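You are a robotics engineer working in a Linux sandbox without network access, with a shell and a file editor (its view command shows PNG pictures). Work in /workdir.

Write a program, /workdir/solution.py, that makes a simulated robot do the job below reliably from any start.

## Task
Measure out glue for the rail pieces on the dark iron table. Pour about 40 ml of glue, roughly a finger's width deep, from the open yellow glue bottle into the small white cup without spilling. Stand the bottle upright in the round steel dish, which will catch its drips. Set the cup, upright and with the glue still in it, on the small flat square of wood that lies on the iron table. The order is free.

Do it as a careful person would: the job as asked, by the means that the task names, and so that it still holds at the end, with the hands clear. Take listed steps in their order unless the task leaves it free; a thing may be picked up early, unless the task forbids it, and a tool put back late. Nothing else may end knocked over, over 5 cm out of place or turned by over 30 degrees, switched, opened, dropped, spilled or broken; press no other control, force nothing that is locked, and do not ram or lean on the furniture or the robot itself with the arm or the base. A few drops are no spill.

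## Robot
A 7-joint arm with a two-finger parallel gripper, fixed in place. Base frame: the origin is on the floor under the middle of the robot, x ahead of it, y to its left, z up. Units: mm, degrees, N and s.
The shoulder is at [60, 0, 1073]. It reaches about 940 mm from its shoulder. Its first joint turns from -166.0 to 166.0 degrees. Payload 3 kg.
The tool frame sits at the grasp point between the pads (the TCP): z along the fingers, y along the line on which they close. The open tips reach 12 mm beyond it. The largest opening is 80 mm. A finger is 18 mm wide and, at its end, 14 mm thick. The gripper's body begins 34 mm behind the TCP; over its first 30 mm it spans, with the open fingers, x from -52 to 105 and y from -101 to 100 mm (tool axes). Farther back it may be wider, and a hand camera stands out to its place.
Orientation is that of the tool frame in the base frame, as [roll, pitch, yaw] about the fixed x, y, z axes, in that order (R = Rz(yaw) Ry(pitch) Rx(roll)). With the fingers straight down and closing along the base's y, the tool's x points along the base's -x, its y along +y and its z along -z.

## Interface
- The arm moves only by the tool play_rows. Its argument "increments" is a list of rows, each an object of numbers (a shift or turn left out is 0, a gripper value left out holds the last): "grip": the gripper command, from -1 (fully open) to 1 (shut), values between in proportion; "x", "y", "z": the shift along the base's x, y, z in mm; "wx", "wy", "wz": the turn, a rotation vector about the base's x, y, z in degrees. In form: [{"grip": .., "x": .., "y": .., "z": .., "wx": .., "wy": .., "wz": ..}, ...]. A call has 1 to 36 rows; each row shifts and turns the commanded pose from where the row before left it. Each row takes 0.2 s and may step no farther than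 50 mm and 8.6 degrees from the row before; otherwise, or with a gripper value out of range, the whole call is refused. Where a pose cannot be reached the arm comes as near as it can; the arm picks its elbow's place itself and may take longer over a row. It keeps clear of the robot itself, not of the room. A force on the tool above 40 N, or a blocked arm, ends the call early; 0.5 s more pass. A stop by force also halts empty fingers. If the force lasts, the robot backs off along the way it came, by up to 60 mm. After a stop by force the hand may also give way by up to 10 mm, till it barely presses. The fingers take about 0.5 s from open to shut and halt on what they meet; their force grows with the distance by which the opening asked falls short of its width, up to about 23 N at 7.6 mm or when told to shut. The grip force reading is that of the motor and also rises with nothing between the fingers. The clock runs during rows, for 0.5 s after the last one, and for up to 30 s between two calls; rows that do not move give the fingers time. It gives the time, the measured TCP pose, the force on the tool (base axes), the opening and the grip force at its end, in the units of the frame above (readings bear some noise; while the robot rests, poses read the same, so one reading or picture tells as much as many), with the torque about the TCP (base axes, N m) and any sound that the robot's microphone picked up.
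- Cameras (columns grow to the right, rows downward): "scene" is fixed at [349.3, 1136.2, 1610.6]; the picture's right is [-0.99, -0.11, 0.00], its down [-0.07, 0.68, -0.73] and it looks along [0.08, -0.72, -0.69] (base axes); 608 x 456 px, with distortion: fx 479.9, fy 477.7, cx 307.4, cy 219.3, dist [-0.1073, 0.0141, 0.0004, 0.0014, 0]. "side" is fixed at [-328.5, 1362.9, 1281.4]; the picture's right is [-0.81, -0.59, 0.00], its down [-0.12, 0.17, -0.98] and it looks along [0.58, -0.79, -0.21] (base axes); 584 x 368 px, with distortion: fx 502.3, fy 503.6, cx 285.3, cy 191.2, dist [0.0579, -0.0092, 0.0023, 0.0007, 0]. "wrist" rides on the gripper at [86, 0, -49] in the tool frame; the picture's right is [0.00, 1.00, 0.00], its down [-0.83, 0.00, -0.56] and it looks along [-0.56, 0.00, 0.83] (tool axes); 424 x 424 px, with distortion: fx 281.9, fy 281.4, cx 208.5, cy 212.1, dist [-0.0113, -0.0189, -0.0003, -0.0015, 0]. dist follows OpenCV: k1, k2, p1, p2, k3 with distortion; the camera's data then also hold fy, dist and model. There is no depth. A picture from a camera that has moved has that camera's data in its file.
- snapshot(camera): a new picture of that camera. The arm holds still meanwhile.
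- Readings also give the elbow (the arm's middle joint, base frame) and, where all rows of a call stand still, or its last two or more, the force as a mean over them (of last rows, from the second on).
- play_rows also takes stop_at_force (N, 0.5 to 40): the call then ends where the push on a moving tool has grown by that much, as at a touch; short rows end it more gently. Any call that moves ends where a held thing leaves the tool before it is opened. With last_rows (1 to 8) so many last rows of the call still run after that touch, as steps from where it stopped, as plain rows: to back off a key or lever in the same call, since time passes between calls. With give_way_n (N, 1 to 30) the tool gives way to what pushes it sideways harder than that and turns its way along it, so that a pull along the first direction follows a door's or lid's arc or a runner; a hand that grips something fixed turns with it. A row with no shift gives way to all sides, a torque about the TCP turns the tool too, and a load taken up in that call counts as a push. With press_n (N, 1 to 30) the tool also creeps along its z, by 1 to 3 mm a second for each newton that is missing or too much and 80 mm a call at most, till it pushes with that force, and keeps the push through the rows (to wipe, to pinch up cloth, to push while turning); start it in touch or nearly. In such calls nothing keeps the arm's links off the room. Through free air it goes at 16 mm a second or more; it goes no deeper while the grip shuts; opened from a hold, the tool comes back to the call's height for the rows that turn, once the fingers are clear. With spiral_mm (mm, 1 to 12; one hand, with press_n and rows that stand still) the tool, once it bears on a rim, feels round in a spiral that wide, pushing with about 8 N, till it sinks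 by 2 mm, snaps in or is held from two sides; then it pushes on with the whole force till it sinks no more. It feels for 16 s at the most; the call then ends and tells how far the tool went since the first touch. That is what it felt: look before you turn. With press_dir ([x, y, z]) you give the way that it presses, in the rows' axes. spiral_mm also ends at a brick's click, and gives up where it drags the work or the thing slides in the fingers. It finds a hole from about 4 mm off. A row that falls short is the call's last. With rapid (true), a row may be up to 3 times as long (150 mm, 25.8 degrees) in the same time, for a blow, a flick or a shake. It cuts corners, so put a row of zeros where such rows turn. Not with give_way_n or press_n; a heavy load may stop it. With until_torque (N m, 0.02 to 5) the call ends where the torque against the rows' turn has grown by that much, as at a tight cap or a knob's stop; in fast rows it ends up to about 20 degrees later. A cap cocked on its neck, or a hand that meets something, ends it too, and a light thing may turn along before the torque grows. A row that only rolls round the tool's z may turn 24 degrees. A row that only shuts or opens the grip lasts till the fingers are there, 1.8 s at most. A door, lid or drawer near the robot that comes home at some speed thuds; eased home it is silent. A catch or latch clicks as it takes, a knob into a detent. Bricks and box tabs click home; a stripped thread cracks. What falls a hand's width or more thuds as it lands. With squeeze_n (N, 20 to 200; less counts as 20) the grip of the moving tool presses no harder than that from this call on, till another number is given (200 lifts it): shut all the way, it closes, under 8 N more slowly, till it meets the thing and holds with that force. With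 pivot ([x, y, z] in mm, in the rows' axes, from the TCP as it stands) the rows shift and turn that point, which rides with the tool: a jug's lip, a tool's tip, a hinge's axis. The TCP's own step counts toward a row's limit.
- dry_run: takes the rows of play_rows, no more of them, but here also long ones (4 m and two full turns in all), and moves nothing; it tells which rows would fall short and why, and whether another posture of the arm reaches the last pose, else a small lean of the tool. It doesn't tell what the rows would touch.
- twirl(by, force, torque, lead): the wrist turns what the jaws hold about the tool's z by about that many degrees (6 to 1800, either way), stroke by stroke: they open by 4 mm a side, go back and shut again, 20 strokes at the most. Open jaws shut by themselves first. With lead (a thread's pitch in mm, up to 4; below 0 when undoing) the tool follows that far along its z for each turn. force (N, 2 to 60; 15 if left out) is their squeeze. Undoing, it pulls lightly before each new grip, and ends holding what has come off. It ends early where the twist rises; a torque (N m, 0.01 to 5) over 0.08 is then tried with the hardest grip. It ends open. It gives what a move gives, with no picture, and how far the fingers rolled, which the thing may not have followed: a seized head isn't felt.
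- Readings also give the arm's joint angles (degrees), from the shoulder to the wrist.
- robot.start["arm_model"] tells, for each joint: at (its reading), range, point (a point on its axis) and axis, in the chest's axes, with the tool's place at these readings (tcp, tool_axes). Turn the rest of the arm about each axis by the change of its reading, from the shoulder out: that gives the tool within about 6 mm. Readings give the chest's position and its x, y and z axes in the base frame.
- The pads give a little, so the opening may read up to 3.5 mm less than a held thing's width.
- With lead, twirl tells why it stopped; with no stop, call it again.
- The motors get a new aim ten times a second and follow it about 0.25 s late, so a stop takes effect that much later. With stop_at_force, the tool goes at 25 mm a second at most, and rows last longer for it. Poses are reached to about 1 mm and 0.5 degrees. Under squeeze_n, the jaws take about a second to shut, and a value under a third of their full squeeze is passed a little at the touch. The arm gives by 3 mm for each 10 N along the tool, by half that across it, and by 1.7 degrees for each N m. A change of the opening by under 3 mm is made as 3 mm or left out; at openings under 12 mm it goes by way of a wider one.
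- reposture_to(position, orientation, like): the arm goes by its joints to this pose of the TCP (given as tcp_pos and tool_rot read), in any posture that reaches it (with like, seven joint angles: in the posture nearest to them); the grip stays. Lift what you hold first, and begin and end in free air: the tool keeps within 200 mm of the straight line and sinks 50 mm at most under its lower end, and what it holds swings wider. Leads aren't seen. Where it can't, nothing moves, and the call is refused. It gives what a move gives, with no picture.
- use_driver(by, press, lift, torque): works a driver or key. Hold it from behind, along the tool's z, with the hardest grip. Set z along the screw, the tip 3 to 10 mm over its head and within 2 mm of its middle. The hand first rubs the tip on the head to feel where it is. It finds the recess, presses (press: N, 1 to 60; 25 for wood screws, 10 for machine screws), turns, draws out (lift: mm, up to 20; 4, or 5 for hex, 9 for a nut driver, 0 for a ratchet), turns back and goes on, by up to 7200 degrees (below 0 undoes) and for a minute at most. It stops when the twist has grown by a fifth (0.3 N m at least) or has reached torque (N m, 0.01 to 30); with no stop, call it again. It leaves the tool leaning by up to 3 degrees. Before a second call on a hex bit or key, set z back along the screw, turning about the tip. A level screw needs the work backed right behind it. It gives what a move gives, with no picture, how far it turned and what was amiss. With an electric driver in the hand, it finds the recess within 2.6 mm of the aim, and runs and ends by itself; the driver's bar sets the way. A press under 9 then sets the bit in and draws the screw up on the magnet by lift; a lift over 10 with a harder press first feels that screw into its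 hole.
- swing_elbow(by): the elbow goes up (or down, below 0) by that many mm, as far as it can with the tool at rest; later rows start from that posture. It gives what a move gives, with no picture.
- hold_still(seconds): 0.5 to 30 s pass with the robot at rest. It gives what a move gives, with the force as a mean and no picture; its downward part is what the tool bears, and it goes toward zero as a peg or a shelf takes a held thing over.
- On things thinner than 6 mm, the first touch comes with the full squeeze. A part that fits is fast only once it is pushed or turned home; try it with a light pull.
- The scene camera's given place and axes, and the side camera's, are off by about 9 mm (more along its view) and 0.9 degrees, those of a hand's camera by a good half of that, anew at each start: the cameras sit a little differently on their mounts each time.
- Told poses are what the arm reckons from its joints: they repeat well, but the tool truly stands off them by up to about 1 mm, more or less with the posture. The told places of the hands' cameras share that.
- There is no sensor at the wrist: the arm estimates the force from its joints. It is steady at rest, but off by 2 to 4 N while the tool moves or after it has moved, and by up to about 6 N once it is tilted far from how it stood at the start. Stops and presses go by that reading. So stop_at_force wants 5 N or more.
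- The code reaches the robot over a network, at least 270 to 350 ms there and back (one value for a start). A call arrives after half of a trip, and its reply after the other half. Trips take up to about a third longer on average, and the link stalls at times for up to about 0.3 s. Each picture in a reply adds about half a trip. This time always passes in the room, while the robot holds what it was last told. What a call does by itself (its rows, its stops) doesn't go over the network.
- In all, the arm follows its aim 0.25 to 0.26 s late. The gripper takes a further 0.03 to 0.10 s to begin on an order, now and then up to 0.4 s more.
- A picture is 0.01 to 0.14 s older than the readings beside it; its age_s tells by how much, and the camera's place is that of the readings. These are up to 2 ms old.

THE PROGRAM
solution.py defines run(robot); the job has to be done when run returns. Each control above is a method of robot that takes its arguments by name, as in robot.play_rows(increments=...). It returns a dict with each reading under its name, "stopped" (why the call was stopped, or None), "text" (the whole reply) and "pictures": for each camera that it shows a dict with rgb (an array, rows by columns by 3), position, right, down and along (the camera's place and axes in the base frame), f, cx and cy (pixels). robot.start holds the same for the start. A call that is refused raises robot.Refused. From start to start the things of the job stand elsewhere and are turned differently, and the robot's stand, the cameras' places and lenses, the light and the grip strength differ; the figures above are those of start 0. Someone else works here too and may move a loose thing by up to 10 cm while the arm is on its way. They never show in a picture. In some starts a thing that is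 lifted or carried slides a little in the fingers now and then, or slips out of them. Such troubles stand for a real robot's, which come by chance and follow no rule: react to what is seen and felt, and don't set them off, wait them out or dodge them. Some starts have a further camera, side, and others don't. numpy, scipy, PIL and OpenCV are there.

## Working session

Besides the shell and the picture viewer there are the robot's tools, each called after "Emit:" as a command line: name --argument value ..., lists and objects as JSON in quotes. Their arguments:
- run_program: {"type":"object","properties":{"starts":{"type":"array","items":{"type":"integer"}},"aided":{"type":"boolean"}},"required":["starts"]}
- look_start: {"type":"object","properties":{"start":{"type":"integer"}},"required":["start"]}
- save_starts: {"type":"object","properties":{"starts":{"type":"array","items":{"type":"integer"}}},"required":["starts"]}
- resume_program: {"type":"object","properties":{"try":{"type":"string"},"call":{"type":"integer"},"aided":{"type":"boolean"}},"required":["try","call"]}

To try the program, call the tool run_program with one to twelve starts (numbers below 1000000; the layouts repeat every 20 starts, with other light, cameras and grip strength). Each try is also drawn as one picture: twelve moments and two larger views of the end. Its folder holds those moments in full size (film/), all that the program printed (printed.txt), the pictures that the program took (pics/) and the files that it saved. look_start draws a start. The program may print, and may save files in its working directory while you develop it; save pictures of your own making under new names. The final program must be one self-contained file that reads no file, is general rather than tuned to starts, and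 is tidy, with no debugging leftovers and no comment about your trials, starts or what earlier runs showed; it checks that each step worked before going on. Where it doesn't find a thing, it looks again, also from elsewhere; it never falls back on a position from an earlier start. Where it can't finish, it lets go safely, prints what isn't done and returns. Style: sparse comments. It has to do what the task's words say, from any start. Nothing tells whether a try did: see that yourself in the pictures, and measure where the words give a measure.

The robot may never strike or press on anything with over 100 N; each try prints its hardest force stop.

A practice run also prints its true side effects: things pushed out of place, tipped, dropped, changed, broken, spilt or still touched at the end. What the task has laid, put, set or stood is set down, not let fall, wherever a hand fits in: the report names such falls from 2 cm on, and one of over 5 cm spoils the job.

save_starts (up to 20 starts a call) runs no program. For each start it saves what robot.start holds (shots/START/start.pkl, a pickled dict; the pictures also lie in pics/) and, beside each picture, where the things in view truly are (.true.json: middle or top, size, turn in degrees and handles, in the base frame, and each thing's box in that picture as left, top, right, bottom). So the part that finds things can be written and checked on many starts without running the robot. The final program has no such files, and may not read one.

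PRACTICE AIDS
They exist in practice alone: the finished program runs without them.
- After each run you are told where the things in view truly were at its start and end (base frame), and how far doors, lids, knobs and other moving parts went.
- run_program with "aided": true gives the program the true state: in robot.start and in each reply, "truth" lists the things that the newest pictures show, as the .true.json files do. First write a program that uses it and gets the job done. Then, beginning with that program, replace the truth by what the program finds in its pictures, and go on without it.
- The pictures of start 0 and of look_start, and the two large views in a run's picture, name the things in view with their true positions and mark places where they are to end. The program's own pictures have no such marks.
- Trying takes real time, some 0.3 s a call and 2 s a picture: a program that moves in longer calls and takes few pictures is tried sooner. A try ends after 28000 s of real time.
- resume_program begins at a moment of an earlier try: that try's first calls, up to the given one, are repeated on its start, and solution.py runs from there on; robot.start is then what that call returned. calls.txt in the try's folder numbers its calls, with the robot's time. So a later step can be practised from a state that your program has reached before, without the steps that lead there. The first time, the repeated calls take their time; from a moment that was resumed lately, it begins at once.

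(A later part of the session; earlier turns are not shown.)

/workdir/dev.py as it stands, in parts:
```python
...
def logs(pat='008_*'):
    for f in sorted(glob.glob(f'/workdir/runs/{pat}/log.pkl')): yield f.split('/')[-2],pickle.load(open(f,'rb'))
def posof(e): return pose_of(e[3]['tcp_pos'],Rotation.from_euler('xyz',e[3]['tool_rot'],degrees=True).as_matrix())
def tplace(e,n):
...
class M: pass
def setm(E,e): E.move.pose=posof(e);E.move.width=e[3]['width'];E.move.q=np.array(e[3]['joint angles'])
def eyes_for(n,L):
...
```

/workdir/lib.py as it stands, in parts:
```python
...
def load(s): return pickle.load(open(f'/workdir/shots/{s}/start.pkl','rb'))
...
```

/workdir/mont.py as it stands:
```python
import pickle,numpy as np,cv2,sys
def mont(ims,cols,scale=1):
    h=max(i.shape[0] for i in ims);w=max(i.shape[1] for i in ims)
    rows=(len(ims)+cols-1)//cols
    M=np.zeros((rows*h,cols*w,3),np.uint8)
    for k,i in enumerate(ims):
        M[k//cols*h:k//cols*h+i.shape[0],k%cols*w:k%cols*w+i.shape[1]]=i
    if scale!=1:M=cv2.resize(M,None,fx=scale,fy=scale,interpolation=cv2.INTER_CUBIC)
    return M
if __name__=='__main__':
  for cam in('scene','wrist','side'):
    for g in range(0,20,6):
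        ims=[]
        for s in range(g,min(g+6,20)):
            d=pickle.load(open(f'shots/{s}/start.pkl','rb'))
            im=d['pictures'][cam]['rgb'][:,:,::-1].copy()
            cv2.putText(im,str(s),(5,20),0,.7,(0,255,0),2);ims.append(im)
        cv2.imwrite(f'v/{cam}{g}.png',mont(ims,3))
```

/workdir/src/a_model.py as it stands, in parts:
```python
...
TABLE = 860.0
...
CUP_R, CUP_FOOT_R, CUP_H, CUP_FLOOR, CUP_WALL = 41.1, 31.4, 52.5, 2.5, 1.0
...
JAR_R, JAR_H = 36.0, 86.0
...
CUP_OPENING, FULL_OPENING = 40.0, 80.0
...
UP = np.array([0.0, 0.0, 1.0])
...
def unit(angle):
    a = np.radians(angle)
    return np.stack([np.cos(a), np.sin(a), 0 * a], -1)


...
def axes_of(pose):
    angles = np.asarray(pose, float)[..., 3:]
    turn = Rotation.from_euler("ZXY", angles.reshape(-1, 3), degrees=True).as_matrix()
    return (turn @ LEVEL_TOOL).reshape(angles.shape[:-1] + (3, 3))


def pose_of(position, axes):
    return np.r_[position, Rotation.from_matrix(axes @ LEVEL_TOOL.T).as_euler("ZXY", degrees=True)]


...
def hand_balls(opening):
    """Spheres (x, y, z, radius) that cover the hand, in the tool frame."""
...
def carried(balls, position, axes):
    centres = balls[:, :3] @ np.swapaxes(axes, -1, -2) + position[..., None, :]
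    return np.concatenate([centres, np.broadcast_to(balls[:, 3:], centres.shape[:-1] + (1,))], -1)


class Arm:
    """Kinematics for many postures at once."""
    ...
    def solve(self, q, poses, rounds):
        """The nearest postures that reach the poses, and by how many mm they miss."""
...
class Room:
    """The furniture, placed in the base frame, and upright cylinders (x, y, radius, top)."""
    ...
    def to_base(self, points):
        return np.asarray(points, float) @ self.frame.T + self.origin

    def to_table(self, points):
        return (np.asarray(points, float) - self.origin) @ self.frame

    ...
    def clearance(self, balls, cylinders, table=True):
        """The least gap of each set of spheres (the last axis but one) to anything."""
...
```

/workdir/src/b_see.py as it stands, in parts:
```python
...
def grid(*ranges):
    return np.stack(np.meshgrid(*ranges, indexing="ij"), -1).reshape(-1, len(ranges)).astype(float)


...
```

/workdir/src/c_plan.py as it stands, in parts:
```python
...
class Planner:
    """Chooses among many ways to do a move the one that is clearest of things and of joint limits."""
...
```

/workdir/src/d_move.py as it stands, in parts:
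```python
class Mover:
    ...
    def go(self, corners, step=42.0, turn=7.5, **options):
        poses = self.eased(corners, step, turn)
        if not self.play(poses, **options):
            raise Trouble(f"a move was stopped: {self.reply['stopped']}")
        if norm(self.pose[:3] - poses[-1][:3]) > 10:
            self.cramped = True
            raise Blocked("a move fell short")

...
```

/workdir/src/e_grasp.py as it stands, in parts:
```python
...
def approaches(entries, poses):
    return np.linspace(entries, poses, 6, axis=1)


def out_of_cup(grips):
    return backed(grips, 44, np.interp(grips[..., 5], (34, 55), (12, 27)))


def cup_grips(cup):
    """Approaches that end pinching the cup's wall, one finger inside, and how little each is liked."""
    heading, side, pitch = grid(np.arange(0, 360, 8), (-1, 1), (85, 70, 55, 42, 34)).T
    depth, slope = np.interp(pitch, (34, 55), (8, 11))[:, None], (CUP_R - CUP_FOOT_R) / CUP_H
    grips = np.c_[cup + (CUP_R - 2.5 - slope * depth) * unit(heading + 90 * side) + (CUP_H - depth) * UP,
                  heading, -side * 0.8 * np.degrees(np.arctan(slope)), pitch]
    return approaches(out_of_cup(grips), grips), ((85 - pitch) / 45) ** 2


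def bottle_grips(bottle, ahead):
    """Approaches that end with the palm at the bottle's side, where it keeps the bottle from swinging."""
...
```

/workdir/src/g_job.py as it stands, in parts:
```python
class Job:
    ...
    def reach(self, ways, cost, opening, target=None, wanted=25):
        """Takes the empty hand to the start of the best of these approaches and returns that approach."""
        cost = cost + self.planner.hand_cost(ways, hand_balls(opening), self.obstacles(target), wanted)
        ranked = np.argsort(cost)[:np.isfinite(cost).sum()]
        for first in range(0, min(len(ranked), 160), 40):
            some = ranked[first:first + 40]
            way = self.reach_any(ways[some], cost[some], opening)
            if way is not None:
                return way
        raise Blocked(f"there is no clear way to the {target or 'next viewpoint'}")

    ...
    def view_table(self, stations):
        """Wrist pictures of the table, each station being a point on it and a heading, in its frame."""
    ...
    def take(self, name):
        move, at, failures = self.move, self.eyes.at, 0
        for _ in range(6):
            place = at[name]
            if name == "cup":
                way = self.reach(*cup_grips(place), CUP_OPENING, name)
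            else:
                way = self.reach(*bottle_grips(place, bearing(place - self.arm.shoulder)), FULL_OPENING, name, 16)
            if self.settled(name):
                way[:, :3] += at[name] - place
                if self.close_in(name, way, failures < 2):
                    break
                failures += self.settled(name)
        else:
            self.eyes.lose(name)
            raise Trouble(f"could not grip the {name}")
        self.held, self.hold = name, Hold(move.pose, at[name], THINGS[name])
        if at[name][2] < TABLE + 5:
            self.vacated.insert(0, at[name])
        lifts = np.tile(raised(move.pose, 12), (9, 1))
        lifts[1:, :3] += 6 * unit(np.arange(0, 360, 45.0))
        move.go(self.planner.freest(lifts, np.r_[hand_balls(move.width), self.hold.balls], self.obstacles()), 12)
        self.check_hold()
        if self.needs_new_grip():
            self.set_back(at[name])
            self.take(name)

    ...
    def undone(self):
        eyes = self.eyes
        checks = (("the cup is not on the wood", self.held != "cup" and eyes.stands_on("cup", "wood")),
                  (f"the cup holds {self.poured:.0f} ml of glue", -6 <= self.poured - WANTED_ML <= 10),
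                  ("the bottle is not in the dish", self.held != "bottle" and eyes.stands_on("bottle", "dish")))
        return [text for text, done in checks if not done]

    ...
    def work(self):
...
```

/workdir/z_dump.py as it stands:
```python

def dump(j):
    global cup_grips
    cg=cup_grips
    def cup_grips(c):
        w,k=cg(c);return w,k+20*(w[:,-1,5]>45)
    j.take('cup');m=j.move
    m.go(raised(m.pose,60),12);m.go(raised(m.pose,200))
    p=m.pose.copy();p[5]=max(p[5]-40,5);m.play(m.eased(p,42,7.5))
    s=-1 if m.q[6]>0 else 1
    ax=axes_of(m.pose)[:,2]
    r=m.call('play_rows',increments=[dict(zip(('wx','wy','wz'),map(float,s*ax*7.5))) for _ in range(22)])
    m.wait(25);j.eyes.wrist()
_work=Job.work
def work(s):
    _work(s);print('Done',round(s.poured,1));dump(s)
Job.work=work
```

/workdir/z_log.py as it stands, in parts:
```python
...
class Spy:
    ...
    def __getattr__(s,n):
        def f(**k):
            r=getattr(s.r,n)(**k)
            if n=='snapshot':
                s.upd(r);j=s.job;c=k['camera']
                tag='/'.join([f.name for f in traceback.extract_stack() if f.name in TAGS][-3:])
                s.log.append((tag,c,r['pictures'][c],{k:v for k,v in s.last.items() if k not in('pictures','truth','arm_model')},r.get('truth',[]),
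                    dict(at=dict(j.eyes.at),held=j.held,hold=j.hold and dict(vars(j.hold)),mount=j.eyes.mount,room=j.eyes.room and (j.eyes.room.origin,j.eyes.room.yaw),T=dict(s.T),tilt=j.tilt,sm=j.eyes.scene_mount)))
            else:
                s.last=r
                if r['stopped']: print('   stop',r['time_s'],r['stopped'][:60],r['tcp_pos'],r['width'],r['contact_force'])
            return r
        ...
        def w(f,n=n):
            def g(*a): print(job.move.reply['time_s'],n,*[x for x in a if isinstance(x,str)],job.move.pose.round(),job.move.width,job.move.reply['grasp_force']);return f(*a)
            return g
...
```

Emit:
run_program --starts '[114,112,209,303,307]' --aided true

```text
start 114: the program crashed; ended at 107 s after 64 calls; force stops 0; side effects: none; picture: runs/029_start114/film.png
truly, at the start (base frame, mm): glue bottle middle [764.0, 154.0, 944.0], turned 124.0 degrees; glue cup middle [677.0, 434.0, 886.0], turned 21.0 degrees; steel parts dish middle [500.0, 570.0, 881.0], turned 90.0 degrees; rail offcut middle [501.0, 369.0, 870.0], turned 15.0 degrees; red nozzle cover middle [670.0, 173.0, 907.0], turned 90.0 degrees; fence middle [699.0, 256.0, 891.0], slid to 0.0 (shut -920.0, open 570.0)
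truly, at the end (base frame, mm): glue bottle middle [500.0, 567.0, 958.0], turned 171.0 degrees; glue cup middle [766.0, 403.0, 886.0], turned 20.0 degrees; steel parts dish middle [500.0, 570.0, 881.0], turned 90.0 degrees; rail offcut middle [501.0, 369.0, 870.0], turned 15.0 degrees
truly, parts that move: fence slides from -920 (shut) to 570 (open) mm: 0 at the start, 0 to 0 on the way, 0 at the end; upper right bar clamp tail stop slides from -337 (shut) to 180 (open) mm: 0 at the start, 0 to 0 on the way, 0 at the end; upper right bar clamp pull pin slides from 0 (shut) to 7 (open) mm: -0 at the start, -0 to -0 on the way, -0 at the end; middle bar clamp pull pin slides from 0 (shut) to 7 (open) mm: -0 at the start, -0 to -0 on the way, -0 at the end; middle bar clamp tail stop slides from -337 (shut) to 180 (open) mm: 0 at the start, 0 to 0 on the way, 0 at the end
Trying again: there is no clear way to the cup.
Trying again: there is no clear way to the cup.
Giving up: too many things went wrong.
Not done: the cup is not on the wood; the cup holds 0 ml of glue.Traceback (most recent call last):
  File "<frozen runpy>", line 203, in _run_module_as_main
  File "<frozen runpy>", line 88, in _run_code
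  File "solution.py", line 1627, in run
    print(*[l[:100].strip() for l in open('out.txt') if l.startswith(('Try','Giv','Done','Not','CRASH'))][-4:],sep='\n',end='');pickle.dump(spy.log[:160],open('log.pkl','wb'))
                                                                                                                                ~~~~~~~~~~~^^^^^^^^^^^^^^^^^^^^^^^^^^^^^^^^^^^^
_pickle.PicklingError: Can't pickle <class '<run_path>.Thing'>: import of module '<run_path>' failed

start 112: the program crashed; ended at 241 s after 174 calls; force stops 0; side effects: none; picture: runs/029_start112/film.png
truly, at the start (base frame, mm): glue bottle middle [572.0, 414.0, 944.0], turned 16.0 degrees; glue cup middle [687.0, 419.0, 886.0], turned -107.0 degrees; steel parts dish middle [434.0, 580.0, 881.0], turned 117.0 degrees; rail offcut middle [447.0, 385.0, 870.0], turned -5.0 degrees; fence lock lever middle [197.0, 256.0, 777.0], turned to -0.0 degrees (shut 0.0, open 75.0)
truly, at the end (base frame, mm): glue bottle middle [433.0, 580.0, 958.0], turned 82.0 degrees; glue cup middle [448.0, 386.0, 906.0], turned -90.0 degrees; steel parts dish middle [434.0, 580.0, 881.0], turned 117.0 degrees; rail offcut middle [447.0, 385.0, 870.0], turned -5.0 degrees; fence middle [699.0, 256.0, 891.0], slid to 0.0 (shut -920.0, open 570.0); oil jar lid middle [685.0, 565.0, 865.0], turned 90.0 degrees; jar of finishing oil middle [780.0, 575.0, 903.0], turned 90.0 degrees; fence lock lever middle [197.0, 256.0, 777.0], turned to -0.0 degrees (shut 0.0, open 75.0); upper right bar clamp pull pin middle [873.0, 464.0, 934.0], slid to -0.0 (shut 0.0, open 7.0); upper right bar clamp tail stop middle [882.0, 464.0, 986.0], slid to 0.0 (shut -337.0, open 180.0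); oil brush middle [745.0, 650.0, 868.0], turned 178.0 degrees; wax sponge middle [600.0, 730.0, 876.0]
truly, parts that move: fence lock lever turns from 0 (shut) to 75 (open) degrees: -0 at the start, -0 to -0 on the way, -0 at the end; upper right bar clamp tail stop slides from -337 (shut) to 180 (open) mm: 0 at the start, 0 to 0 on the way, 0 at the end; fence slides from -920 (shut) to 570 (open) mm: 0 at the start, 0 to 0 on the way, 0 at the end; upper right bar clamp pull pin slides from 0 (shut) to 7 (open) mm: -0 at the start, -0 to -0 on the way, -0 at the end; middle bar clamp pull pin slides from 0 (shut) to 7 (open) mm: -0 at the start, -0 to -0 on the way, -0 at the end; middle bar clamp tail stop slides from -337 (shut) to 180 (open) mm: 0 at the start, 0 to 0 on the way, 0 at the end
Trying again: there is no clear way to the cup.
Done, with about 38 ml in the cup.Traceback (most recent call last):
  File "<frozen runpy>", line 203, in _run_module_as_main
  File "<frozen runpy>", line 88, in _run_code
  File "solution.py", line 1627, in run
    print(*[l[:100].strip() for l in open('out.txt') if l.startswith(('Try','Giv','Done','Not','CRASH'))][-4:],sep='\n',end='');pickle.dump(spy.log[:160],open('log.pkl','wb'))
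                                                                                                                                ~~~~~~~~~~~^^^^^^^^^^^^^^^^^^^^^^^^^^^^^^^^^^^^
_pickle.PicklingError: Can't pickle <class '<run_path>.Thing'>: import of module '<run_path>' failed

start 209: the program crashed; ended at 195 s after 142 calls; force stops 0; side effects: none; picture: runs/029_start209/film.png
truly, at the start (base frame, mm): glue bottle middle [812.0, 348.0, 944.0], turned 29.0 degrees; glue cup middle [580.0, 418.0, 886.0], turned -49.0 degrees; steel parts dish middle [426.0, 633.0, 881.0], turned 67.0 degrees; rail offcut middle [391.0, 466.0, 870.0], turned -115.0 degrees; red nozzle cover middle [670.0, 173.0, 907.0], turned 90.0 degrees; nozzle cap middle [670.0, 173.0, 886.0], turned 90.0 degrees; fence lock lever middle [197.0, 256.0, 777.0], turned to -0.0 degrees (shut 0.0, open 75.0); fence middle [699.0, 256.0, 891.0], slid to -0.0 (shut -920.0, open 570.0)
truly, at the end (base frame, mm): glue bottle middle [427.0, 633.0, 958.0], turned 26.0 degrees; glue cup middle [392.0, 466.0, 906.0], turned -48.0 degrees; steel parts dish middle [426.0, 633.0, 881.0], turned 67.0 degrees; rail offcut middle [391.0, 466.0, 870.0], turned -115.0 degrees; fence lock lever middle [197.0, 256.0, 777.0], turned to -0.0 degrees (shut 0.0, open 75.0); wax sponge middle [600.0, 730.0, 876.0]; oil jar lid middle [685.0, 565.0, 865.0], turned 90.0 degrees
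truly, parts that move: fence lock lever turns from 0 (shut) to 75 (open) degrees: -0 at the start, -0 to -0 on the way, -0 at the end; fence slides from -920 (shut) to 570 (open) mm: -0 at the start, -0 to -0 on the way, -0 at the end; upper right bar clamp tail stop slides from -337 (shut) to 180 (open) mm: 0 at the start, 0 to 0 on the way, 0 at the end; upper right bar clamp pull pin slides from 0 (shut) to 7 (open) mm: -0 at the start, -0 to -0 on the way, -0 at the end; middle bar clamp pull pin slides from 0 (shut) to 7 (open) mm: -0 at the start, -0 to -0 on the way, -0 at the end; middle bar clamp tail stop slides from -337 (shut) to 180 (open) mm: 0 at the start, 0 to 0 on the way, 0 at the end
Done, with about 46 ml in the cup.Traceback (most recent call last):
  File "<frozen runpy>", line 203, in _run_module_as_main
  File "<frozen runpy>", line 88, in _run_code
  File "solution.py", line 1627, in run
    print(*[l[:100].strip() for l in open('out.txt') if l.startswith(('Try','Giv','Done','Not','CRASH'))][-4:],sep='\n',end='');pickle.dump(spy.log[:160],open('log.pkl','wb'))
                                                                                                                                ~~~~~~~~~~~^^^^^^^^^^^^^^^^^^^^^^^^^^^^^^^^^^^^
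_pickle.PicklingError: Can't pickle <class '<run_path>.Thing'>: import of module '<run_path>' failed

start 303: the program crashed; ended at 192 s after 145 calls; force stops 0; side effects: none; picture: runs/029_start303/film.png
truly, at the start (base frame, mm): glue bottle middle [787.0, -329.0, 944.0], turned 84.0 degrees; glue cup middle [700.0, -255.0, 886.0], turned 110.0 degrees; steel parts dish middle [699.0, 95.0, 881.0], turned 123.0 degrees; rail offcut middle [577.0, -112.0, 870.0], turned -144.0 degrees; red nozzle cover middle [561.0, -387.0, 907.0], turned 45.0 degrees; nozzle cap middle [561.0, -387.0, 886.0], turned 45.0 degrees; fence middle [640.0, -348.0, 891.0], slid to 0.0 (shut -920.0, open 570.0)
truly, at the end (base frame, mm): glue bottle middle [698.0, 97.0, 958.0], turned -149.0 degrees; glue cup middle [577.0, -110.0, 906.0], turned 114.0 degrees; steel parts dish middle [699.0, 95.0, 881.0], turned 123.0 degrees; rail offcut middle [577.0, -112.0, 870.0], turned -144.0 degrees; fence middle [640.0, -348.0, 891.0], slid to 0.0 (shut -920.0, open 570.0); oil jar lid middle [849.0, -120.0, 865.0], turned 45.0 degrees; jar of finishing oil middle [923.0, -180.0, 903.0], turned 45.0 degrees; upper right bar clamp pull pin middle [910.0, -325.0, 934.0], slid to -0.0 (shut 0.0, open 7.0); upper right bar clamp tail stop middle [917.0, -331.0, 986.0], slid to 0.0 (shut -337.0, open 180.0); oil brush middle [951.0, -103.0, 868.0], turned 133.0 degrees; fence lock lever middle [285.0, 6.0, 777.0], turned to -0.0 degrees (shut 0.0, open 75.0); wax sponge middle [905.0, 57.0, 876.0]; middle bar clamp tail stop middle [625.0, -622.0, 912.0], slid to 0.0 (shut -337.0, open 180.0)
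truly, parts that move: fence slides from -920 (shut) to 570 (open) mm: 0 at the start, 0 to 0 on the way, 0 at the end; upper right bar clamp tail stop slides from -337 (shut) to 180 (open) mm: 0 at the start, 0 to 0 on the way, 0 at the end; upper right bar clamp pull pin slides from 0 (shut) to 7 (open) mm: -0 at the start, -0 to -0 on the way, -0 at the end; middle bar clamp tail stop slides from -337 (shut) to 180 (open) mm: 0 at the start, 0 to 0 on the way, 0 at the end; fence lock lever turns from 0 (shut) to 75 (open) degrees: -0 at the start, -0 to -0 on the way, -0 at the end; right bar clamp pull pin slides from 0 (shut) to 7 (open) mm: -0 at the start, -0 to -0 on the way, -0 at the end
Done, with about 40 ml in the cup.Traceback (most recent call last):
  File "<frozen runpy>", line 203, in _run_module_as_main
  File "<frozen runpy>", line 88, in _run_code
  File "solution.py", line 1627, in run
    print(*[l[:100].strip() for l in open('out.txt') if l.startswith(('Try','Giv','Done','Not','CRASH'))][-4:],sep='\n',end='');pickle.dump(spy.log[:160],open('log.pkl','wb'))
                                                                                                                                ~~~~~~~~~~~^^^^^^^^^^^^^^^^^^^^^^^^^^^^^^^^^^^^
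_pickle.PicklingError: Can't pickle <class '<run_path>.Thing'>: import of module '<run_path>' failed

start 307: the program crashed; ended at 198 s after 151 calls; force stops 0; side effects: none; picture: runs/029_start307/film.png
truly, at the start (base frame, mm): glue bottle middle [811.0, 163.0, 944.0], turned 122.0 degrees; glue cup middle [717.0, 370.0, 886.0], turned 94.0 degrees; steel parts dish middle [551.0, 468.0, 881.0], turned -97.0 degrees; rail offcut middle [406.0, 570.0, 870.0], turned -9.0 degrees; fence lock lever middle [247.0, 256.0, 777.0], turned to -0.0 degrees (shut 0.0, open 75.0)
truly, at the end (base frame, mm): glue bottle middle [550.0, 470.0, 958.0], turned -136.0 degrees; glue cup middle [407.0, 569.0, 906.0], turned 97.0 degrees; steel parts dish middle [551.0, 468.0, 881.0], turned -97.0 degrees; rail offcut middle [406.0, 570.0, 870.0], turned -9.0 degrees; oil jar lid middle [735.0, 565.0, 865.0], turned 90.0 degrees; wax sponge middle [650.0, 730.0, 876.0]; fence lock lever middle [247.0, 256.0, 777.0], turned to -0.0 degrees (shut 0.0, open 75.0); fence middle [749.0, 256.0, 891.0], slid to 0.0 (shut -920.0, open 570.0); oil brush middle [795.0, 650.0, 868.0], turned 178.0 degrees
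truly, parts that move: fence lock lever turns from 0 (shut) to 75 (open) degrees: -0 at the start, -0 to -0 on the way, -0 at the end; upper right bar clamp tail stop slides from -337 (shut) to 180 (open) mm: 0 at the start, 0 to 0 on the way, 0 at the end; fence slides from -920 (shut) to 570 (open) mm: 0 at the start, 0 to 0 on the way, 0 at the end; upper right bar clamp pull pin slides from 0 (shut) to 7 (open) mm: -0 at the start, -0 to -0 on the way, -0 at the end; middle bar clamp pull pin slides from 0 (shut) to 7 (open) mm: -0 at the start, -0 to -0 on the way, -0 at the end; middle bar clamp tail stop slides from -337 (shut) to 180 (open) mm: 0 at the start, 0 to 0 on the way, 0 at the end
Done, with about 39 ml in the cup.Traceback (most recent call last):
  File "<frozen runpy>", line 203, in _run_module_as_main
  File "<frozen runpy>", line 88, in _run_code
  File "solution.py", line 1627, in run
    print(*[l[:100].strip() for l in open('out.txt') if l.startswith(('Try','Giv','Done','Not','CRASH'))][-4:],sep='\n',end='');pickle.dump(spy.log[:160],open('log.pkl','wb'))
                                                                                                                                ~~~~~~~~~~~^^^^^^^^^^^^^^^^^^^^^^^^^^^^^^^^^^^^
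_pickle.PicklingError: Can't pickle <class '<run_path>.Thing'>: import of module '<run_path>' failed
```

```bash
cd /workdir && sed -i "s/hold=j.hold and dict(vars(j.hold))/hold=j.hold and {k:v for k,v in vars(j.hold).items() if k!='thing'}/" z_log.py && cut -c1-160 runs/029_start114/out.txt | head -50; grep -n "hold\|Try\|MOVED" runs/029_start{112,209,303,307}/out.txt | cut -c1-140
```

```text
   seek 5 b[-1. -1.  0.] c[-1.  0.  0.] d[0. 0. 0.] w[-0.  0.  0.] True
23.1 put cup [ 601.  238. 1224. -109.   -0.   68.] 80.1 0.1
23.1 take cup [ 601.  238. 1224. -109.   -0.   68.] 80.1 0.1
   MOVED glue cup [677.0, 434.0, 886.0] [766.0, 403.0, 886.0] 0 34.5
   rev {'c': 95} b[-1. -1.  0.] c[-0. -1.  0.] d[0. 0. 0.] w[-0.  0.  0.]
Trying again: there is no clear way to the cup.
37.2 put bottle [632. 404. 985.  88.  -8.  55.] 40.0 0.1
37.2 take bottle [632. 404. 985.  88.  -8.  55.] 40.0 0.1
   rev {'b': 3} b[ 1. -0.  0.] c[-0. -1.  0.] d[0. 0. 0.] w[-0.  0.  0.]
   45.5 140.8 1.0 
   47.4 131.0 1.0 
   49.4 120.7 1.0 
   51.3 111.5 1.0 
   53.3 102.1 1.0 
   55.5 101.9 1.0 
   hold [-98.2  -0.4  27.2] 14.0
57.5 hover dish [764. 152. 975.  30.  -0.  14.] 61.9 29.6
   hold [-103.2    0.3   28.3] 14.0
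66.9 set_down dish [ 501.  568. 1028.   78.   -0.   14.] 61.9 29.6
   rev {} c[-0. -1.  0.] d[0. 0. 0.] w[-0.  0.  0.]
   rev {} c[-0. -1.  0.] d[0. 0. 0.] w[-0.  0.  0.]
   stop 77.3 stopped in row 19: the force on the tool changed by as much  [499.8, 567.8, 982.3] 61.9 [-2.4, 0.3, 0.2]
   rev {} c[-0. -1.  0.] d[0. 0. 0.] w[-0.  0.  0.]
   rev {'b': 2} b[0. 1. 0.] c[-0. -1.  0.] d[0. 0. 0.] w[-0.  0.  0.]
82.5 put cup [ 494.  541. 1074.   78.   -0.   14.] 79.8 0.0
82.5 take cup [ 494.  541. 1074.   78.   -0.   14.] 79.8 0.0
Trying again: there is no clear way to the cup.
85.3 put cup [ 492.  531. 1085.   78.   -0.   14.] 79.8 0.0
85.3 take cup [ 492.  531. 1085.   78.   -0.   14.] 79.8 0.0
Trying again: there is no clear way to the cup.
86.8 put cup [ 490.  521. 1097.   78.   -0.   14.] 79.8 0.0
86.8 take cup [ 490.  521. 1097.   78.   -0.   14.] 79.8 0.0
Trying again: there is no clear way to the cup.
88.2 put cup [ 488.  512. 1109.   78.   -0.   14.] 79.8 0.1
88.2 take cup [ 488.  512. 1109.   78.   -0.   14.] 79.8 0.1
Trying again: there is no clear way to the cup.
89.7 put cup [ 486.  503. 1121.   78.   -0.   14.] 79.8 0.1
89.7 take cup [ 486.  503. 1121.   78.   -0.   14.] 79.8 0.1
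Trying again: there is no clear way to the cup.
91.1 put cup [ 484.  493. 1132.   78.   -0.   14.] 79.8 0.1
91.1 take cup [ 484.  493. 1132.   78.   -0.   14.] 79.8 0.1
Trying again: there is no clear way to the cup.
92.5 put cup [ 482.  483. 1144.   78.   -0.   14.] 79.8 0.0
92.5 take cup [ 482.  483. 1144.   78.   -0.   14.] 79.8 0.0
Trying again: there is no clear way to the cup.
94.0 put cup [ 480.  473. 1156.   78.   -0.   14.] 79.8 0.0
94.0 take cup [ 480.  473. 1156.   78.   -0.   14.] 79.8 0.0
Trying again: there is no clear way to the cup.
95.4 put cup [ 478.  464. 1168.   78.   -0.   14.] 79.8 0.0
95.4 take cup [ 478.  464. 1168.   78.   -0.   14.] 79.8 0.0
runs/029_start112/out.txt:4:Trying again: there is no clear way to the cup.
runs/029_start112/out.txt:14:   hold [-96.1  -0.6  27.4] 14.0
runs/029_start112/out.txt:30:   MOVED glue cup [687.0, 419.0, 886.0] [688.0, 422.0, 887.0] 1 98.6
runs/029_start112/out.txt:48:   hold [-95.6   1.7  26.7] 14.1
runs/029_start209/out.txt:27:   hold [-100.6   -0.8   28. ] 13.9
runs/029_start303/out.txt:27:   hold [-102.8   -0.2   31.5] 15.4
runs/029_start303/out.txt:40:   hold [-105.5    1.    30.3] 14.5
runs/029_start307/out.txt:27:   hold [-98.2  -1.2  26.1] 13.7
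runs/029_start307/out.txt:29:   hold [-105.    -0.2   25.3] 12.0
```

View /workdir/runs/029_start114/film.png

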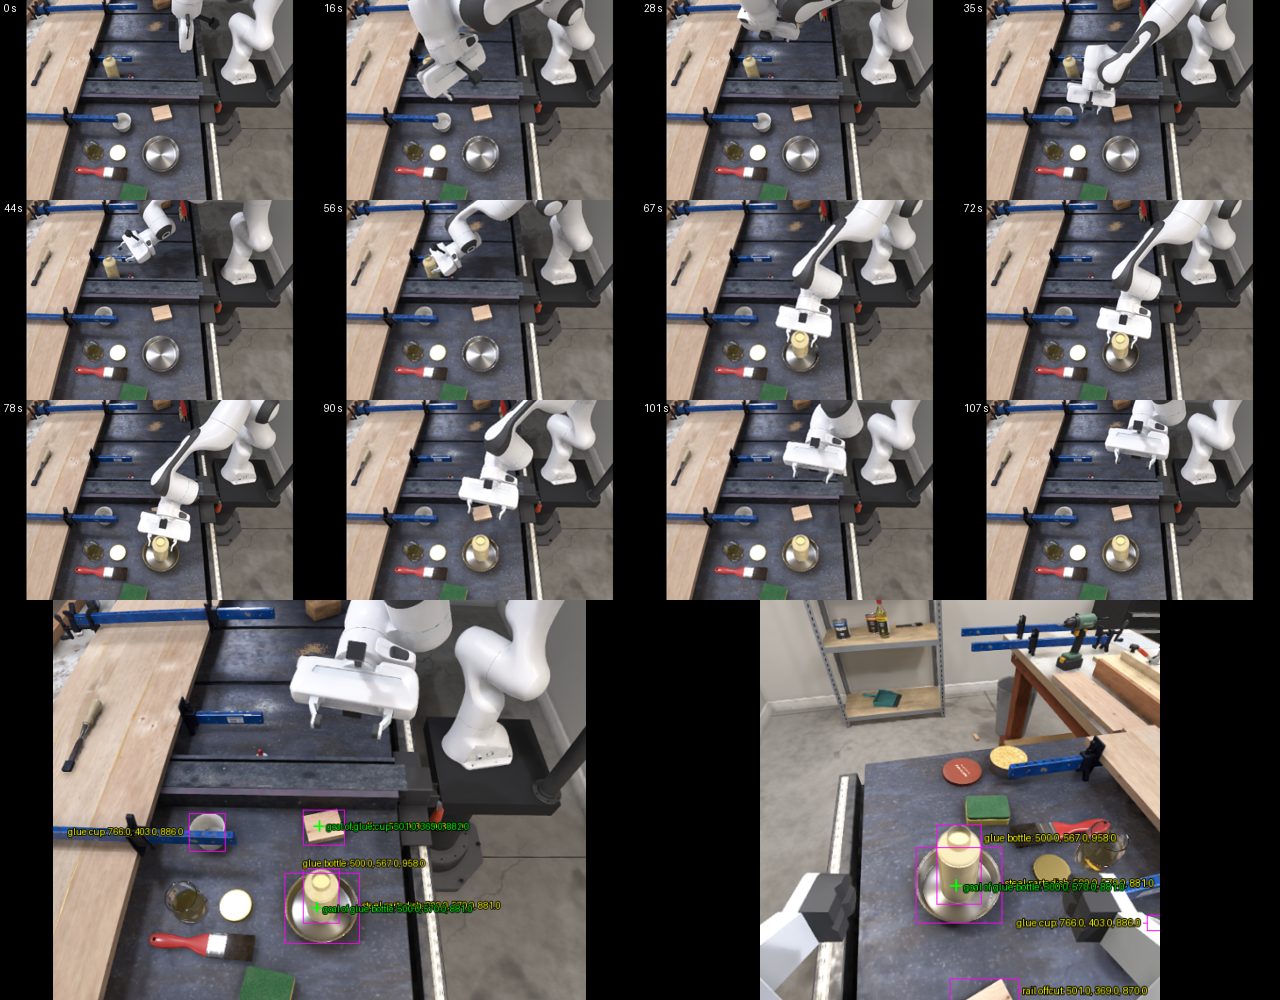

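```bash
cd /workdir && cat > t_map.py <<'EOF'
from dev import *
from lib import load
import matplotlib;matplotlib.use('Agg');import matplotlib.pyplot as plt
room=Room(np.array([0.,0]),0.);P=Planner(None,room)
JAR=[(460,319,JAR_R+1,TABLE+JAR_H)]
def grips(cup,pitches,step=8):
    heading, side, pitch = grid(np.arange(0, 360, step), (-1, 1), pitches).T
    depth, slope = np.interp(pitch, (34, 55), (8, 11))[:, None], (CUP_R - CUP_FOOT_R) / CUP_H
    g = np.c_[cup + (CUP_R - 2.5 - slope * depth) * unit(heading + 90 * side) + (CUP_H - depth) * UP,heading, -side * 0.8 * np.degrees(np.arctan(slope)), pitch]
    return approaches(out_of_cup(g), g)
def gap(w,op,cyl): return room.clearance(carried(hand_balls(op),w[...,:3],axes_of(w)),cyl).min(-1).max()
xs,ys=np.arange(250,545,15),np.r_[np.arange(-200,-95,15),np.arange(100,340,12)]
def one(p):
    c=np.r_[p,TABLE]
    return gap(cup_grips(c)[0],CUP_OPENING,JAR),gap(grips(c,(105,97,90,85,78,70,62,55,48,42,34,28),4),CUP_OPENING,JAR),max(gap(bottle_grips(c,a)[0],80,JAR) for a in (0,))
from multiprocessing import Pool
if __name__=='__main__':
    with Pool(2) as Q: R=np.array(Q.map(one,grid(xs,ys))).reshape(len(xs),len(ys),-1)
    for k in range(3):
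        print('     ',' '.join(f'{y:4d}' for y in ys))
        for x,r in zip(xs,R[...,k]): print(f'{x:4d} ',' '.join(f'{v:4.0f}' if v<12 else '   .' for v in r))
EOF
sed -i '/matplotlib/d' t_map.py; time python t_map.py; python - <<'EOF'
from dev import *
for n,L in logs('028_*'):
    r=Room(*L[-1][5]['room']);print(n,r.origin,r.yaw,r.to_table([60,0,0]),r.to_table([780,575,0]))
EOF
```

```text
      -200 -185 -170 -155 -140 -125 -110  100  112  124  136  148  160  172  184  196  208  220  232  244  256  268  280  292  304  316  328
 250     .    .    .    .    .    .    .    .    .    .    .    .    .    .    .    .    .    .    .    .    .    .    .    .    .    .    .
 265     .    .    .    .    .    .    .    .    .    .    .    .    .    .    .    .    .    .    .    .    .    .    .    .    .    .    .
 280     .    .    .    .    .    .    .    .    .    .    .    .    .    .    .    .    .    .    .    .    .    .    .    .    .    .    .
 295     .    .    .    .    .    .    .    .    .    .    .    .    .    .    .    .    .    .    .    .    .    .    .    .    .    .    .
 310     .    .    .    .    .    .    .    .    .    .    .    .    .    .    .    .    .    .    .    .    .    .    .    .    .    .    .
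 325     .    .    .    .    .    .    .    .    .    .    .    .    .    .    .    .    .    .    .    .    .    .    .    .    .    .    .
 340    11    .    .    .    .    .    .    .    .    .    .    .    .    .    .    .    .    .    .    .    .    .    .    .    .    .    .
 355    -2    9    .    .    .    .    .    .    .    .    .    .    .    .    .    .    .    .    .    .    .    .    .    .    .    .    .
 370    -5    9    .    .    .    .    .    .    .    .    .    .    .    .    .    .    .    .    .    .    .    .    .    .    .    .    .
 385    -5    9    .    .    .    .    .    .    .    .    .    .    .    .   11    .    .    .    .    .    .    .    .    .    .    .    .
 400    -5    9    .    .    .    .    .    .    .    .    .   10    8    6    3    6    7    6    2    6    8    .    .    .    .    .    .
 415    -5    9    .    .    .    .    .    .    .   11    8    3    3    1    3   -0   -1   -4   -7   -4   -1    5   11    9    9    7    8
 430    -5    9    .    .    .    .    .    .    .    6    8    3    1    1    3   -0   -1   -7   -8   -6   -7    5    3    3   -4   -7   -6
 445    -5    9    .    .    .    .    .    .    .    6    7    2    1    1    3   -0   -1   -8   -8   -7   -7    5   -3   -6  -11  -11  -11
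 460    -5    9    .    .    .    .    .    .    .    6    7    1   -2   -1    1   -0   -1   -8   -8   -7   -8   -0   -8  -11  -11  -11  -11
 475    -5    6    .    .    .    .    .    .    .    6    7    1   -2   -4   -4   -7   -4   -8   -9   -8   -8   -4   -9  -11  -11  -11  -11
 490    -5    5    .    .    .    .    .    .    .    6    7    1   -2   -4   -4   -8   -9   -8   -9   -8   -8   -4   -3   -7  -10  -10   -9
 505    -5    3    .    .    .    .    .    .    .    6    7    1   -2   -4   -4   -8   -9  -10  -12  -11  -11   -3    2    1    0   -0    0
 520    -5    2    6   11    .    .   11    9    9    6    7    1   -3   -7   -9   -9   -9  -10  -13  -13  -11  -11   -4    2    4    5    6
 535    -7   -2   -0    3    3    8    9    6    8    6    7    1   -4   -7   -9   -9   -9  -10  -12  -13  -11   -9   -4    1    4    4    4
      -200 -185 -170 -155 -140 -125 -110  100  112  124  136  148  160  172  184  196  208  220  232  244  256  268  280  292  304  316  328
 250     .    .    .    .    .    .    .    .    .    .    .    .    .    .    .    .    .    .    .    .    .    .    .    .    .    .    .
 265     .    .    .    .    .    .    .    .    .    .    .    .    .    .    .    .    .    .    .    .    .    .    .    .    .    .    .
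 280     .    .    .    .    .    .    .    .    .    .    .    .    .    .    .    .    .    .    .    .    .    .    .    .    .    .    .
 295     .    .    .    .    .    .    .    .    .    .    .    .    .    .    .    .    .    .    .    .    .    .    .    .    .    .    .
 310     .    .    .    .    .    .    .    .    .    .    .    .    .    .    .    .    .    .    .    .    .    .    .    .    .    .    .
 325     .    .    .    .    .    .    .    .    .    .    .    .    .    .    .    .    .    .    .    .    .    .    .    .    .    .    .
 340    11    .    .    .    .    .    .    .    .    .    .    .    .    .    .    .    .    .    .    .    .    .    .    .    .    .    .
 355    -2    9    .    .    .    .    .    .    .    .    .    .    .    .    .    .    .    .    .    .    .    .    .    .    .    .    .
 370    -5    9    .    .    .    .    .    .    .    .    .    .    .    .    .    .    .    .    .    .    .    .    .    .    .    .    .
 385    -5    9    .    .    .    .    .    .    .    .    .    .    .    .    .    .    .    .    .    .    .    .    .    .    .    .    .
 400    -5    9    .    .    .    .    .    .    .    .    .    .   11    6    9   11    .   11    9    7    .    .    .    .    .    .    .
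 415    -5    9    .    .    .    .    .    .    .    .    .   12    8    3    3    3    3    3    0    5    9   12   11    .   10    8    8
 430    -5    9    .    .    .    .    .    .    .    .   10   11    8    3    3    2   -1   -1   -7    0    5    7    6    3   -3   -7   -5
 445    -5    9    .    .    .    .    .    .    .    .    9    8    6    3    3    2   -1   -1   -7   -3    2    5   -3   -6  -11  -11  -11
 460    -5    9    .    .    .    .    .    .    .    .    9    8    6    3    2    2   -1   -1   -7   -6   -2   -0   -7  -11  -11  -11  -11
 475    -5    8    .    .    .    .    .    .    .    .    9    8    6    3   -3   -4   -3   -1   -7   -7   -3   -3   -8  -11  -11  -11  -11
 490    -5    6    .    .    .    .    .    .    .    .    9    8    1    3   -4   -7   -6   -5   -8   -7   -4   -3   -1   -7  -10  -10   -9
 505    -5    5    .    .    .    .    .    .    .    .    8    8    1    1   -4   -8   -8   -9  -10  -10   -8   -2    2    1    0   -0    2
 520    -5    3    7   11    .    .    .   10    9    9    8    7   -1   -7   -8   -8   -8   -9  -11   -8   -7   -5   -3    3    5    8   11
 535    -7   -2    0    3    7    8   10    6    8    6    7    4   -1   -7   -8   -8   -8   -9  -12   -6   -7   -7   -3    1    4    4    6
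      -200 -185 -170 -155 -140 -125 -110  100  112  124  136  148  160  172  184  196  208  220  232  244  256  268  280  292  304  316  328
 250     .    .    .    .    .    .    .    .    .    .    .    .    .    .    .    .    .    .    .    .    .    .    .    .    .    .    .
 265     .    .    .    .    .    .    .    .    .    .    .    .    .    .    .    .    .    .    .    .    .    .    .    .    .    .    .
 280     .    .    .    .    .    .    .    .    .    .    .    .    .    .    .    .    .    .    .    .    .    .    .    .    .    .    .
 295     .    .    .    .    .    .    .    .    .    .    .    .    .    .    .    .    .    .    .    .    .    .    .    .    .    .    .
 310     .    .    .    .    .    .    .    .    .    .    .    .    .    .    .    .    .    .    .    .    .    .    .    .    .    .    .
 325     .    .    .    .    .    .    .    .    .    .    .    .    .    .    .    .    .    .    .    .    .    .    .    .    .    .    .
 340     .    .    .    .    .    .    .    .    .    .    .    .    .    .    .    .    .    .    .    .    .    .    .    .    .    .    .
 355     .    .    .    .    .    .    .    .    .    .    .    .    .    .    .    .    .    .    .    .    .    .    .    .    .    .    .
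 370     .    .    .    .    .    .    .    .    .    .    .    .    .    .    .    .    .    .    .    .    .    .    .    .    .    .    .
 385     .    .    .    .    .    .    .    .    .    .    .    .    9    8    9    8    9    7    9    .    .    .    .    .    .    .    .
 400     .    .    .    .    .    .    .    .    .    .    .    .    9    8    8    3    1    0    5   10    .    .    .    .    .    .    .
 415     .    .    .    .    .    .    .    .    .    .    .    .    9    8    8    3    1   -3    5    6   11    .    .    .    .    .    .
 430     .    .    .    .    .    .    .    .    .    .    .    .    9    8    8    3    1   -4    2    6    7    .    .    .    .    .    .
 445     .    .    .    .    .    .    .    .    .    .    .    .    9    8    8    3    1   -4   -4   -2    2    5    9    .    .    .    .
 460     .    .    .    .    .    .    .    .    .    .    .    .    9    8    8    3    1   -4  -10   -9   -7   -5   -1    3    7   11    .
 475     .    .    .    .    .    .    .    .    .    .    .    .    9    8    8    2   -1   -4  -10  -15  -15  -14  -11   -8   -3    9    .
 490     .    .    .    .    .    .    .    .    .    .    .    .    9    8    4   -3   -5   -9  -11  -16  -16  -16  -16   -9    1   12    .
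 505     .    .    .    .    .    .    .    .    .    .    .    .    9    8    4   -4   -9  -10  -11  -16  -16  -14   -9   -1    6    .    .
 520    12    .    .    .    .   11    .    .    .    .    .    .    9    8    4   -4   -9  -10   -8   -6   -7   -6   -3    1    7    .    .
 535    12    .    .   10    8    8   11    .    .    .    .    .    9    8    3   -4   -9   -9   -4   -3   -2   -1   -0    6   10    .    .
028_start114 [319.  256.3   0. ] -0.35 [-257.4 -257.9    0. ] [459.  321.5   0. ]
028_start210 [372. -79.   0.] -45.05 [-276.3 -165.     0. ] [-174.6  750.8    0. ]
028_start302 [317.  255.3   0. ] -0.10000000000000013 [-256.6 -255.8    0. ] [462.4 320.5   0. ]
028_start506 [369.7 256.3   0. ] -0.3500000000000001 [-308.1 -258.2    0. ] [408.4 321.2   0. ]
real	0m26.896s
user	0m50.987s
sys	0m1.877s
```

```bash
cd /workdir && python - <<'EOF'
def sub(f,*pairs):
    s=open(f).read()
    for a,b in pairs:
        assert s.count(a)==1,(f,a,s.count(a))
        s=s.replace(a,b)
    open(f,'w').write(s)
sub('src/e_grasp.py',
('''def cup_grips(cup):
''','''def cup_grips(cup, crowded):
'''),
('''    heading, side, pitch = grid(np.arange(0, 360, 8), (-1, 1), (85, 70, 55, 42, 34)).T
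''','''    pitches = (103, 97, 91, 85, 78, 70, 62, 55, 48, 42, 34) if crowded else (85, 70, 55, 42, 34)
    heading, side, pitch = grid(np.arange(0, 360, 4 if crowded else 8), (-1, 1), pitches).T
'''))
sub('src/g_job.py',('cup_grips(place)','cup_grips(place, self.crowded)'),('min(len(ranked), 160)','min(len(ranked), 400)'))
sub('z_dump.py',('def cup_grips(c):\n        w,k=cg(c)','def cup_grips(c,f):\n        w,k=cg(c,f)'))
EOF
cat > t_fake.py <<'EOF'
"""kinematic dry run of the whole job with perfect eyes"""
from dev import *
from lib import load
import time,io
class Fake:
    class Refused(Exception): pass
    def __init__(s,st):
        s.start=st;s.arm=Arm(st);s.q=np.array(st['joint angles'],float);s.p=np.array(st['tcp_pos'],float);s.R=Rotation.from_euler('xyz',st['tool_rot'],degrees=True);s.w=80;s.job=None
    def rep(s,stop=None,miss=0):
        return {'width':s.w,'joint angles':s.q,'tcp_pos':s.p+[0,0,miss],'tool_rot':s.R.as_euler('xyz',degrees=True),'stopped':stop}
    def play_rows(s,increments,stop_at_force=None):
        miss=0
        if stop_at_force: increments=increments[:max(0,len(increments)-4)]
        for r in increments:
            s.p=s.p+[r.get(k,0) for k in 'xyz'];s.R=Rotation.from_rotvec([r.get(k,0) for k in('wx','wy','wz')],degrees=True)*s.R
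            q,m=s.arm.solve(s.q[None],pose_of(s.p,s.R.as_matrix())[None],5);s.q=q[0];miss=m[0]
            if 'grip' in r: s.w=40*(1-r['grip']) or (62 if s.R.as_matrix()[2,2]>-.4 else 5)
        return s.rep('touch' if stop_at_force else None,miss if miss>8 else 0)
    def reposture_to(s,position,orientation,like):
        s.p=np.array(position);s.R=Rotation.from_euler('xyz',orientation,degrees=True);s.q=np.array(like);return s.rep()
    def hold_still(s,seconds): return s.rep()
def dry(k,room,at):
    f=Fake(load(k));j=Job(f);E=j.eyes;E.room=room;E.mount=np.zeros(6);E.at=dict(at);j.planner=Planner(j.arm,room)
    E.review=lambda *a:{n:0 for n in E.at};E.confirms=lambda n:True;E.update_hold=lambda *a:None
    st={'v':0}
    def g(hold=None):
        if hold and j.tilt>70: st['v']=max(st['v'],(j.tilt-70)*3.5)
        return st['v']
    E.gauge=g
    def survey():
        j.move.go([*(j.arm.shoulder + 400 * unit(room.yaw+20))[:2], 1290, 180 + room.yaw+10, 0, 92])
        E.wrist=lambda:None;j.view_table(j.STATIONS[:3])
    j.survey=survey;o=io.StringIO()
    with contextlib.redirect_stdout(o):
        try: j.work()
        except Trouble as t: print('GIVEUP')
    L=o.getvalue().splitlines()
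    return j.undone(),L
def layouts():
    seen={}
    for n,L in logs('*'):
        k=int(n.split('start')[1])%20
        if k not in seen:
            e=next(e for e in L if len(e[5]['at'])>=4 and e[5]['room'] and 'take' in e[0]);seen[k]=(e[5]['room'],e[5]['at'])
    return seen
if not os.path.exists('lay.pkl'): pickle.dump(layouts(),open('lay.pkl','wb'))
LAY=pickle.load(open('lay.pkl','rb'))
def one(a):
    k,name,p=a;room=Room(*LAY[k][0]);at=dict(LAY[k][1]);t=time.time()
    if name: at[name]=room.to_base([*p,TABLE])
    u,L=dry(k,room,at)
    return f'{k} {name} {np.round(p)} {"FAIL" if u else "ok"} {len(L)} {round(time.time()-t)}s {sorted(set(l[14:] for l in L))}'
from multiprocessing import Pool
if __name__=='__main__':
    for k in sorted(LAY): room=Room(*LAY[k][0]);print(k,room.origin,round(room.yaw),{n:room.to_table(p)[:2].round() for n,p in LAY[k][1].items()})
    with Pool(2) as P:
        for r in P.imap(one,[(14,'cup',(x,y)) for x in (420,447,475) for y in (135,147,160,172)]): print(r)
EOF
python t_fake.py | sed 's/array//g'
```

```text
Traceback (most recent call last):
  File "/workdir/t_fake.py", line 55, in <module>
    for k in sorted(LAY): room=Room(*LAY[k][0]);print(k,room.origin,round(room.yaw),{n:room.to_table(p)[:2].round() for n,p in LAY[k][1].items()})
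                               ~~~~^^^^^^^^^^^^
TypeError: Room.__init__() takes 3 positional arguments but 4 were given
```

```bash
cd /workdir && python - <<'EOF'
import pickle
d=pickle.load(open('lay.pkl','rb'));print(list(d.items())[0])
EOF
rm lay.pkl; sed -i "s/^if not os.path.exists('lay.pkl'): pickle.dump(layouts(),open('lay.pkl','wb'))/if not os.path.exists('lay20.pkl'): pickle.dump(layouts(),open('lay20.pkl','wb'))/; s/open('lay.pkl','rb')/open('lay20.pkl','rb')/" t_fake.py; grep -l "lay.pkl" *.py;  python t_fake.py | sed 's/array//g'
```

```text
(0, (array([386.66666667, 245.        ,   0.        ]), np.float64(0.0), {'glue bottle': {'name': 'glue bottle', 'centre': [777.0, 374.0, 944.0], 'size': [64.0, 64.0, 168.0], 'yaw': 29.0, 'tilt': 0, 'foot_top_z': [860.0, 1028.0], 'box': [128, 148, 171, 221]}, 'glue cup': {'name': 'glue cup', 'centre': [664.0, 372.0, 886.0], 'size': [82.0, 80.0, 53.0], 'yaw': -178.0, 'tilt': 0, 'foot_top_z': [860.0, 913.0], 'box': [183, 187, 219, 226]}, 'steel parts dish': {'name': 'steel parts dish', 'centre': [418.0, 681.0, 881.0], 'size': [150.0, 146.0, 42.0], 'yaw': -164.0, 'tilt': 0, 'foot_top_z': [860.0, 902.0], 'box': [249, 298, 337, 375]}, 'rail offcut': {'name': 'rail offcut', 'centre': [506.0, 374.0, 870.0], 'size': [85.0, 70.0, 20.0], 'yaw': 4.0, 'tilt': 0, 'foot_top_z': [860.0, 879.0], 'box': [251, 205, 292, 234]}}))
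fake.py
t_lay.pyTraceback (most recent call last):
  File "/workdir/t_fake.py", line 46, in <module>
    if not os.path.exists('lay20.pkl'): pickle.dump(layouts(),open('lay20.pkl','wb'))
                                                    ~~~~~~~^^
  File "/workdir/t_fake.py", line 41, in layouts
    for n,L in logs('*'):
               ~~~~^^^^^
  File "/workdir/dev.py", line 16, in logs
    for f in sorted(glob.glob(f'/workdir/runs/{pat}/log.pkl')): yield f.split('/')[-2],pickle.load(open(f,'rb'))
                                                                                       ~~~~~~~~~~~^^^^^^^^^^^^^^
EOFError: Ran out of input
```

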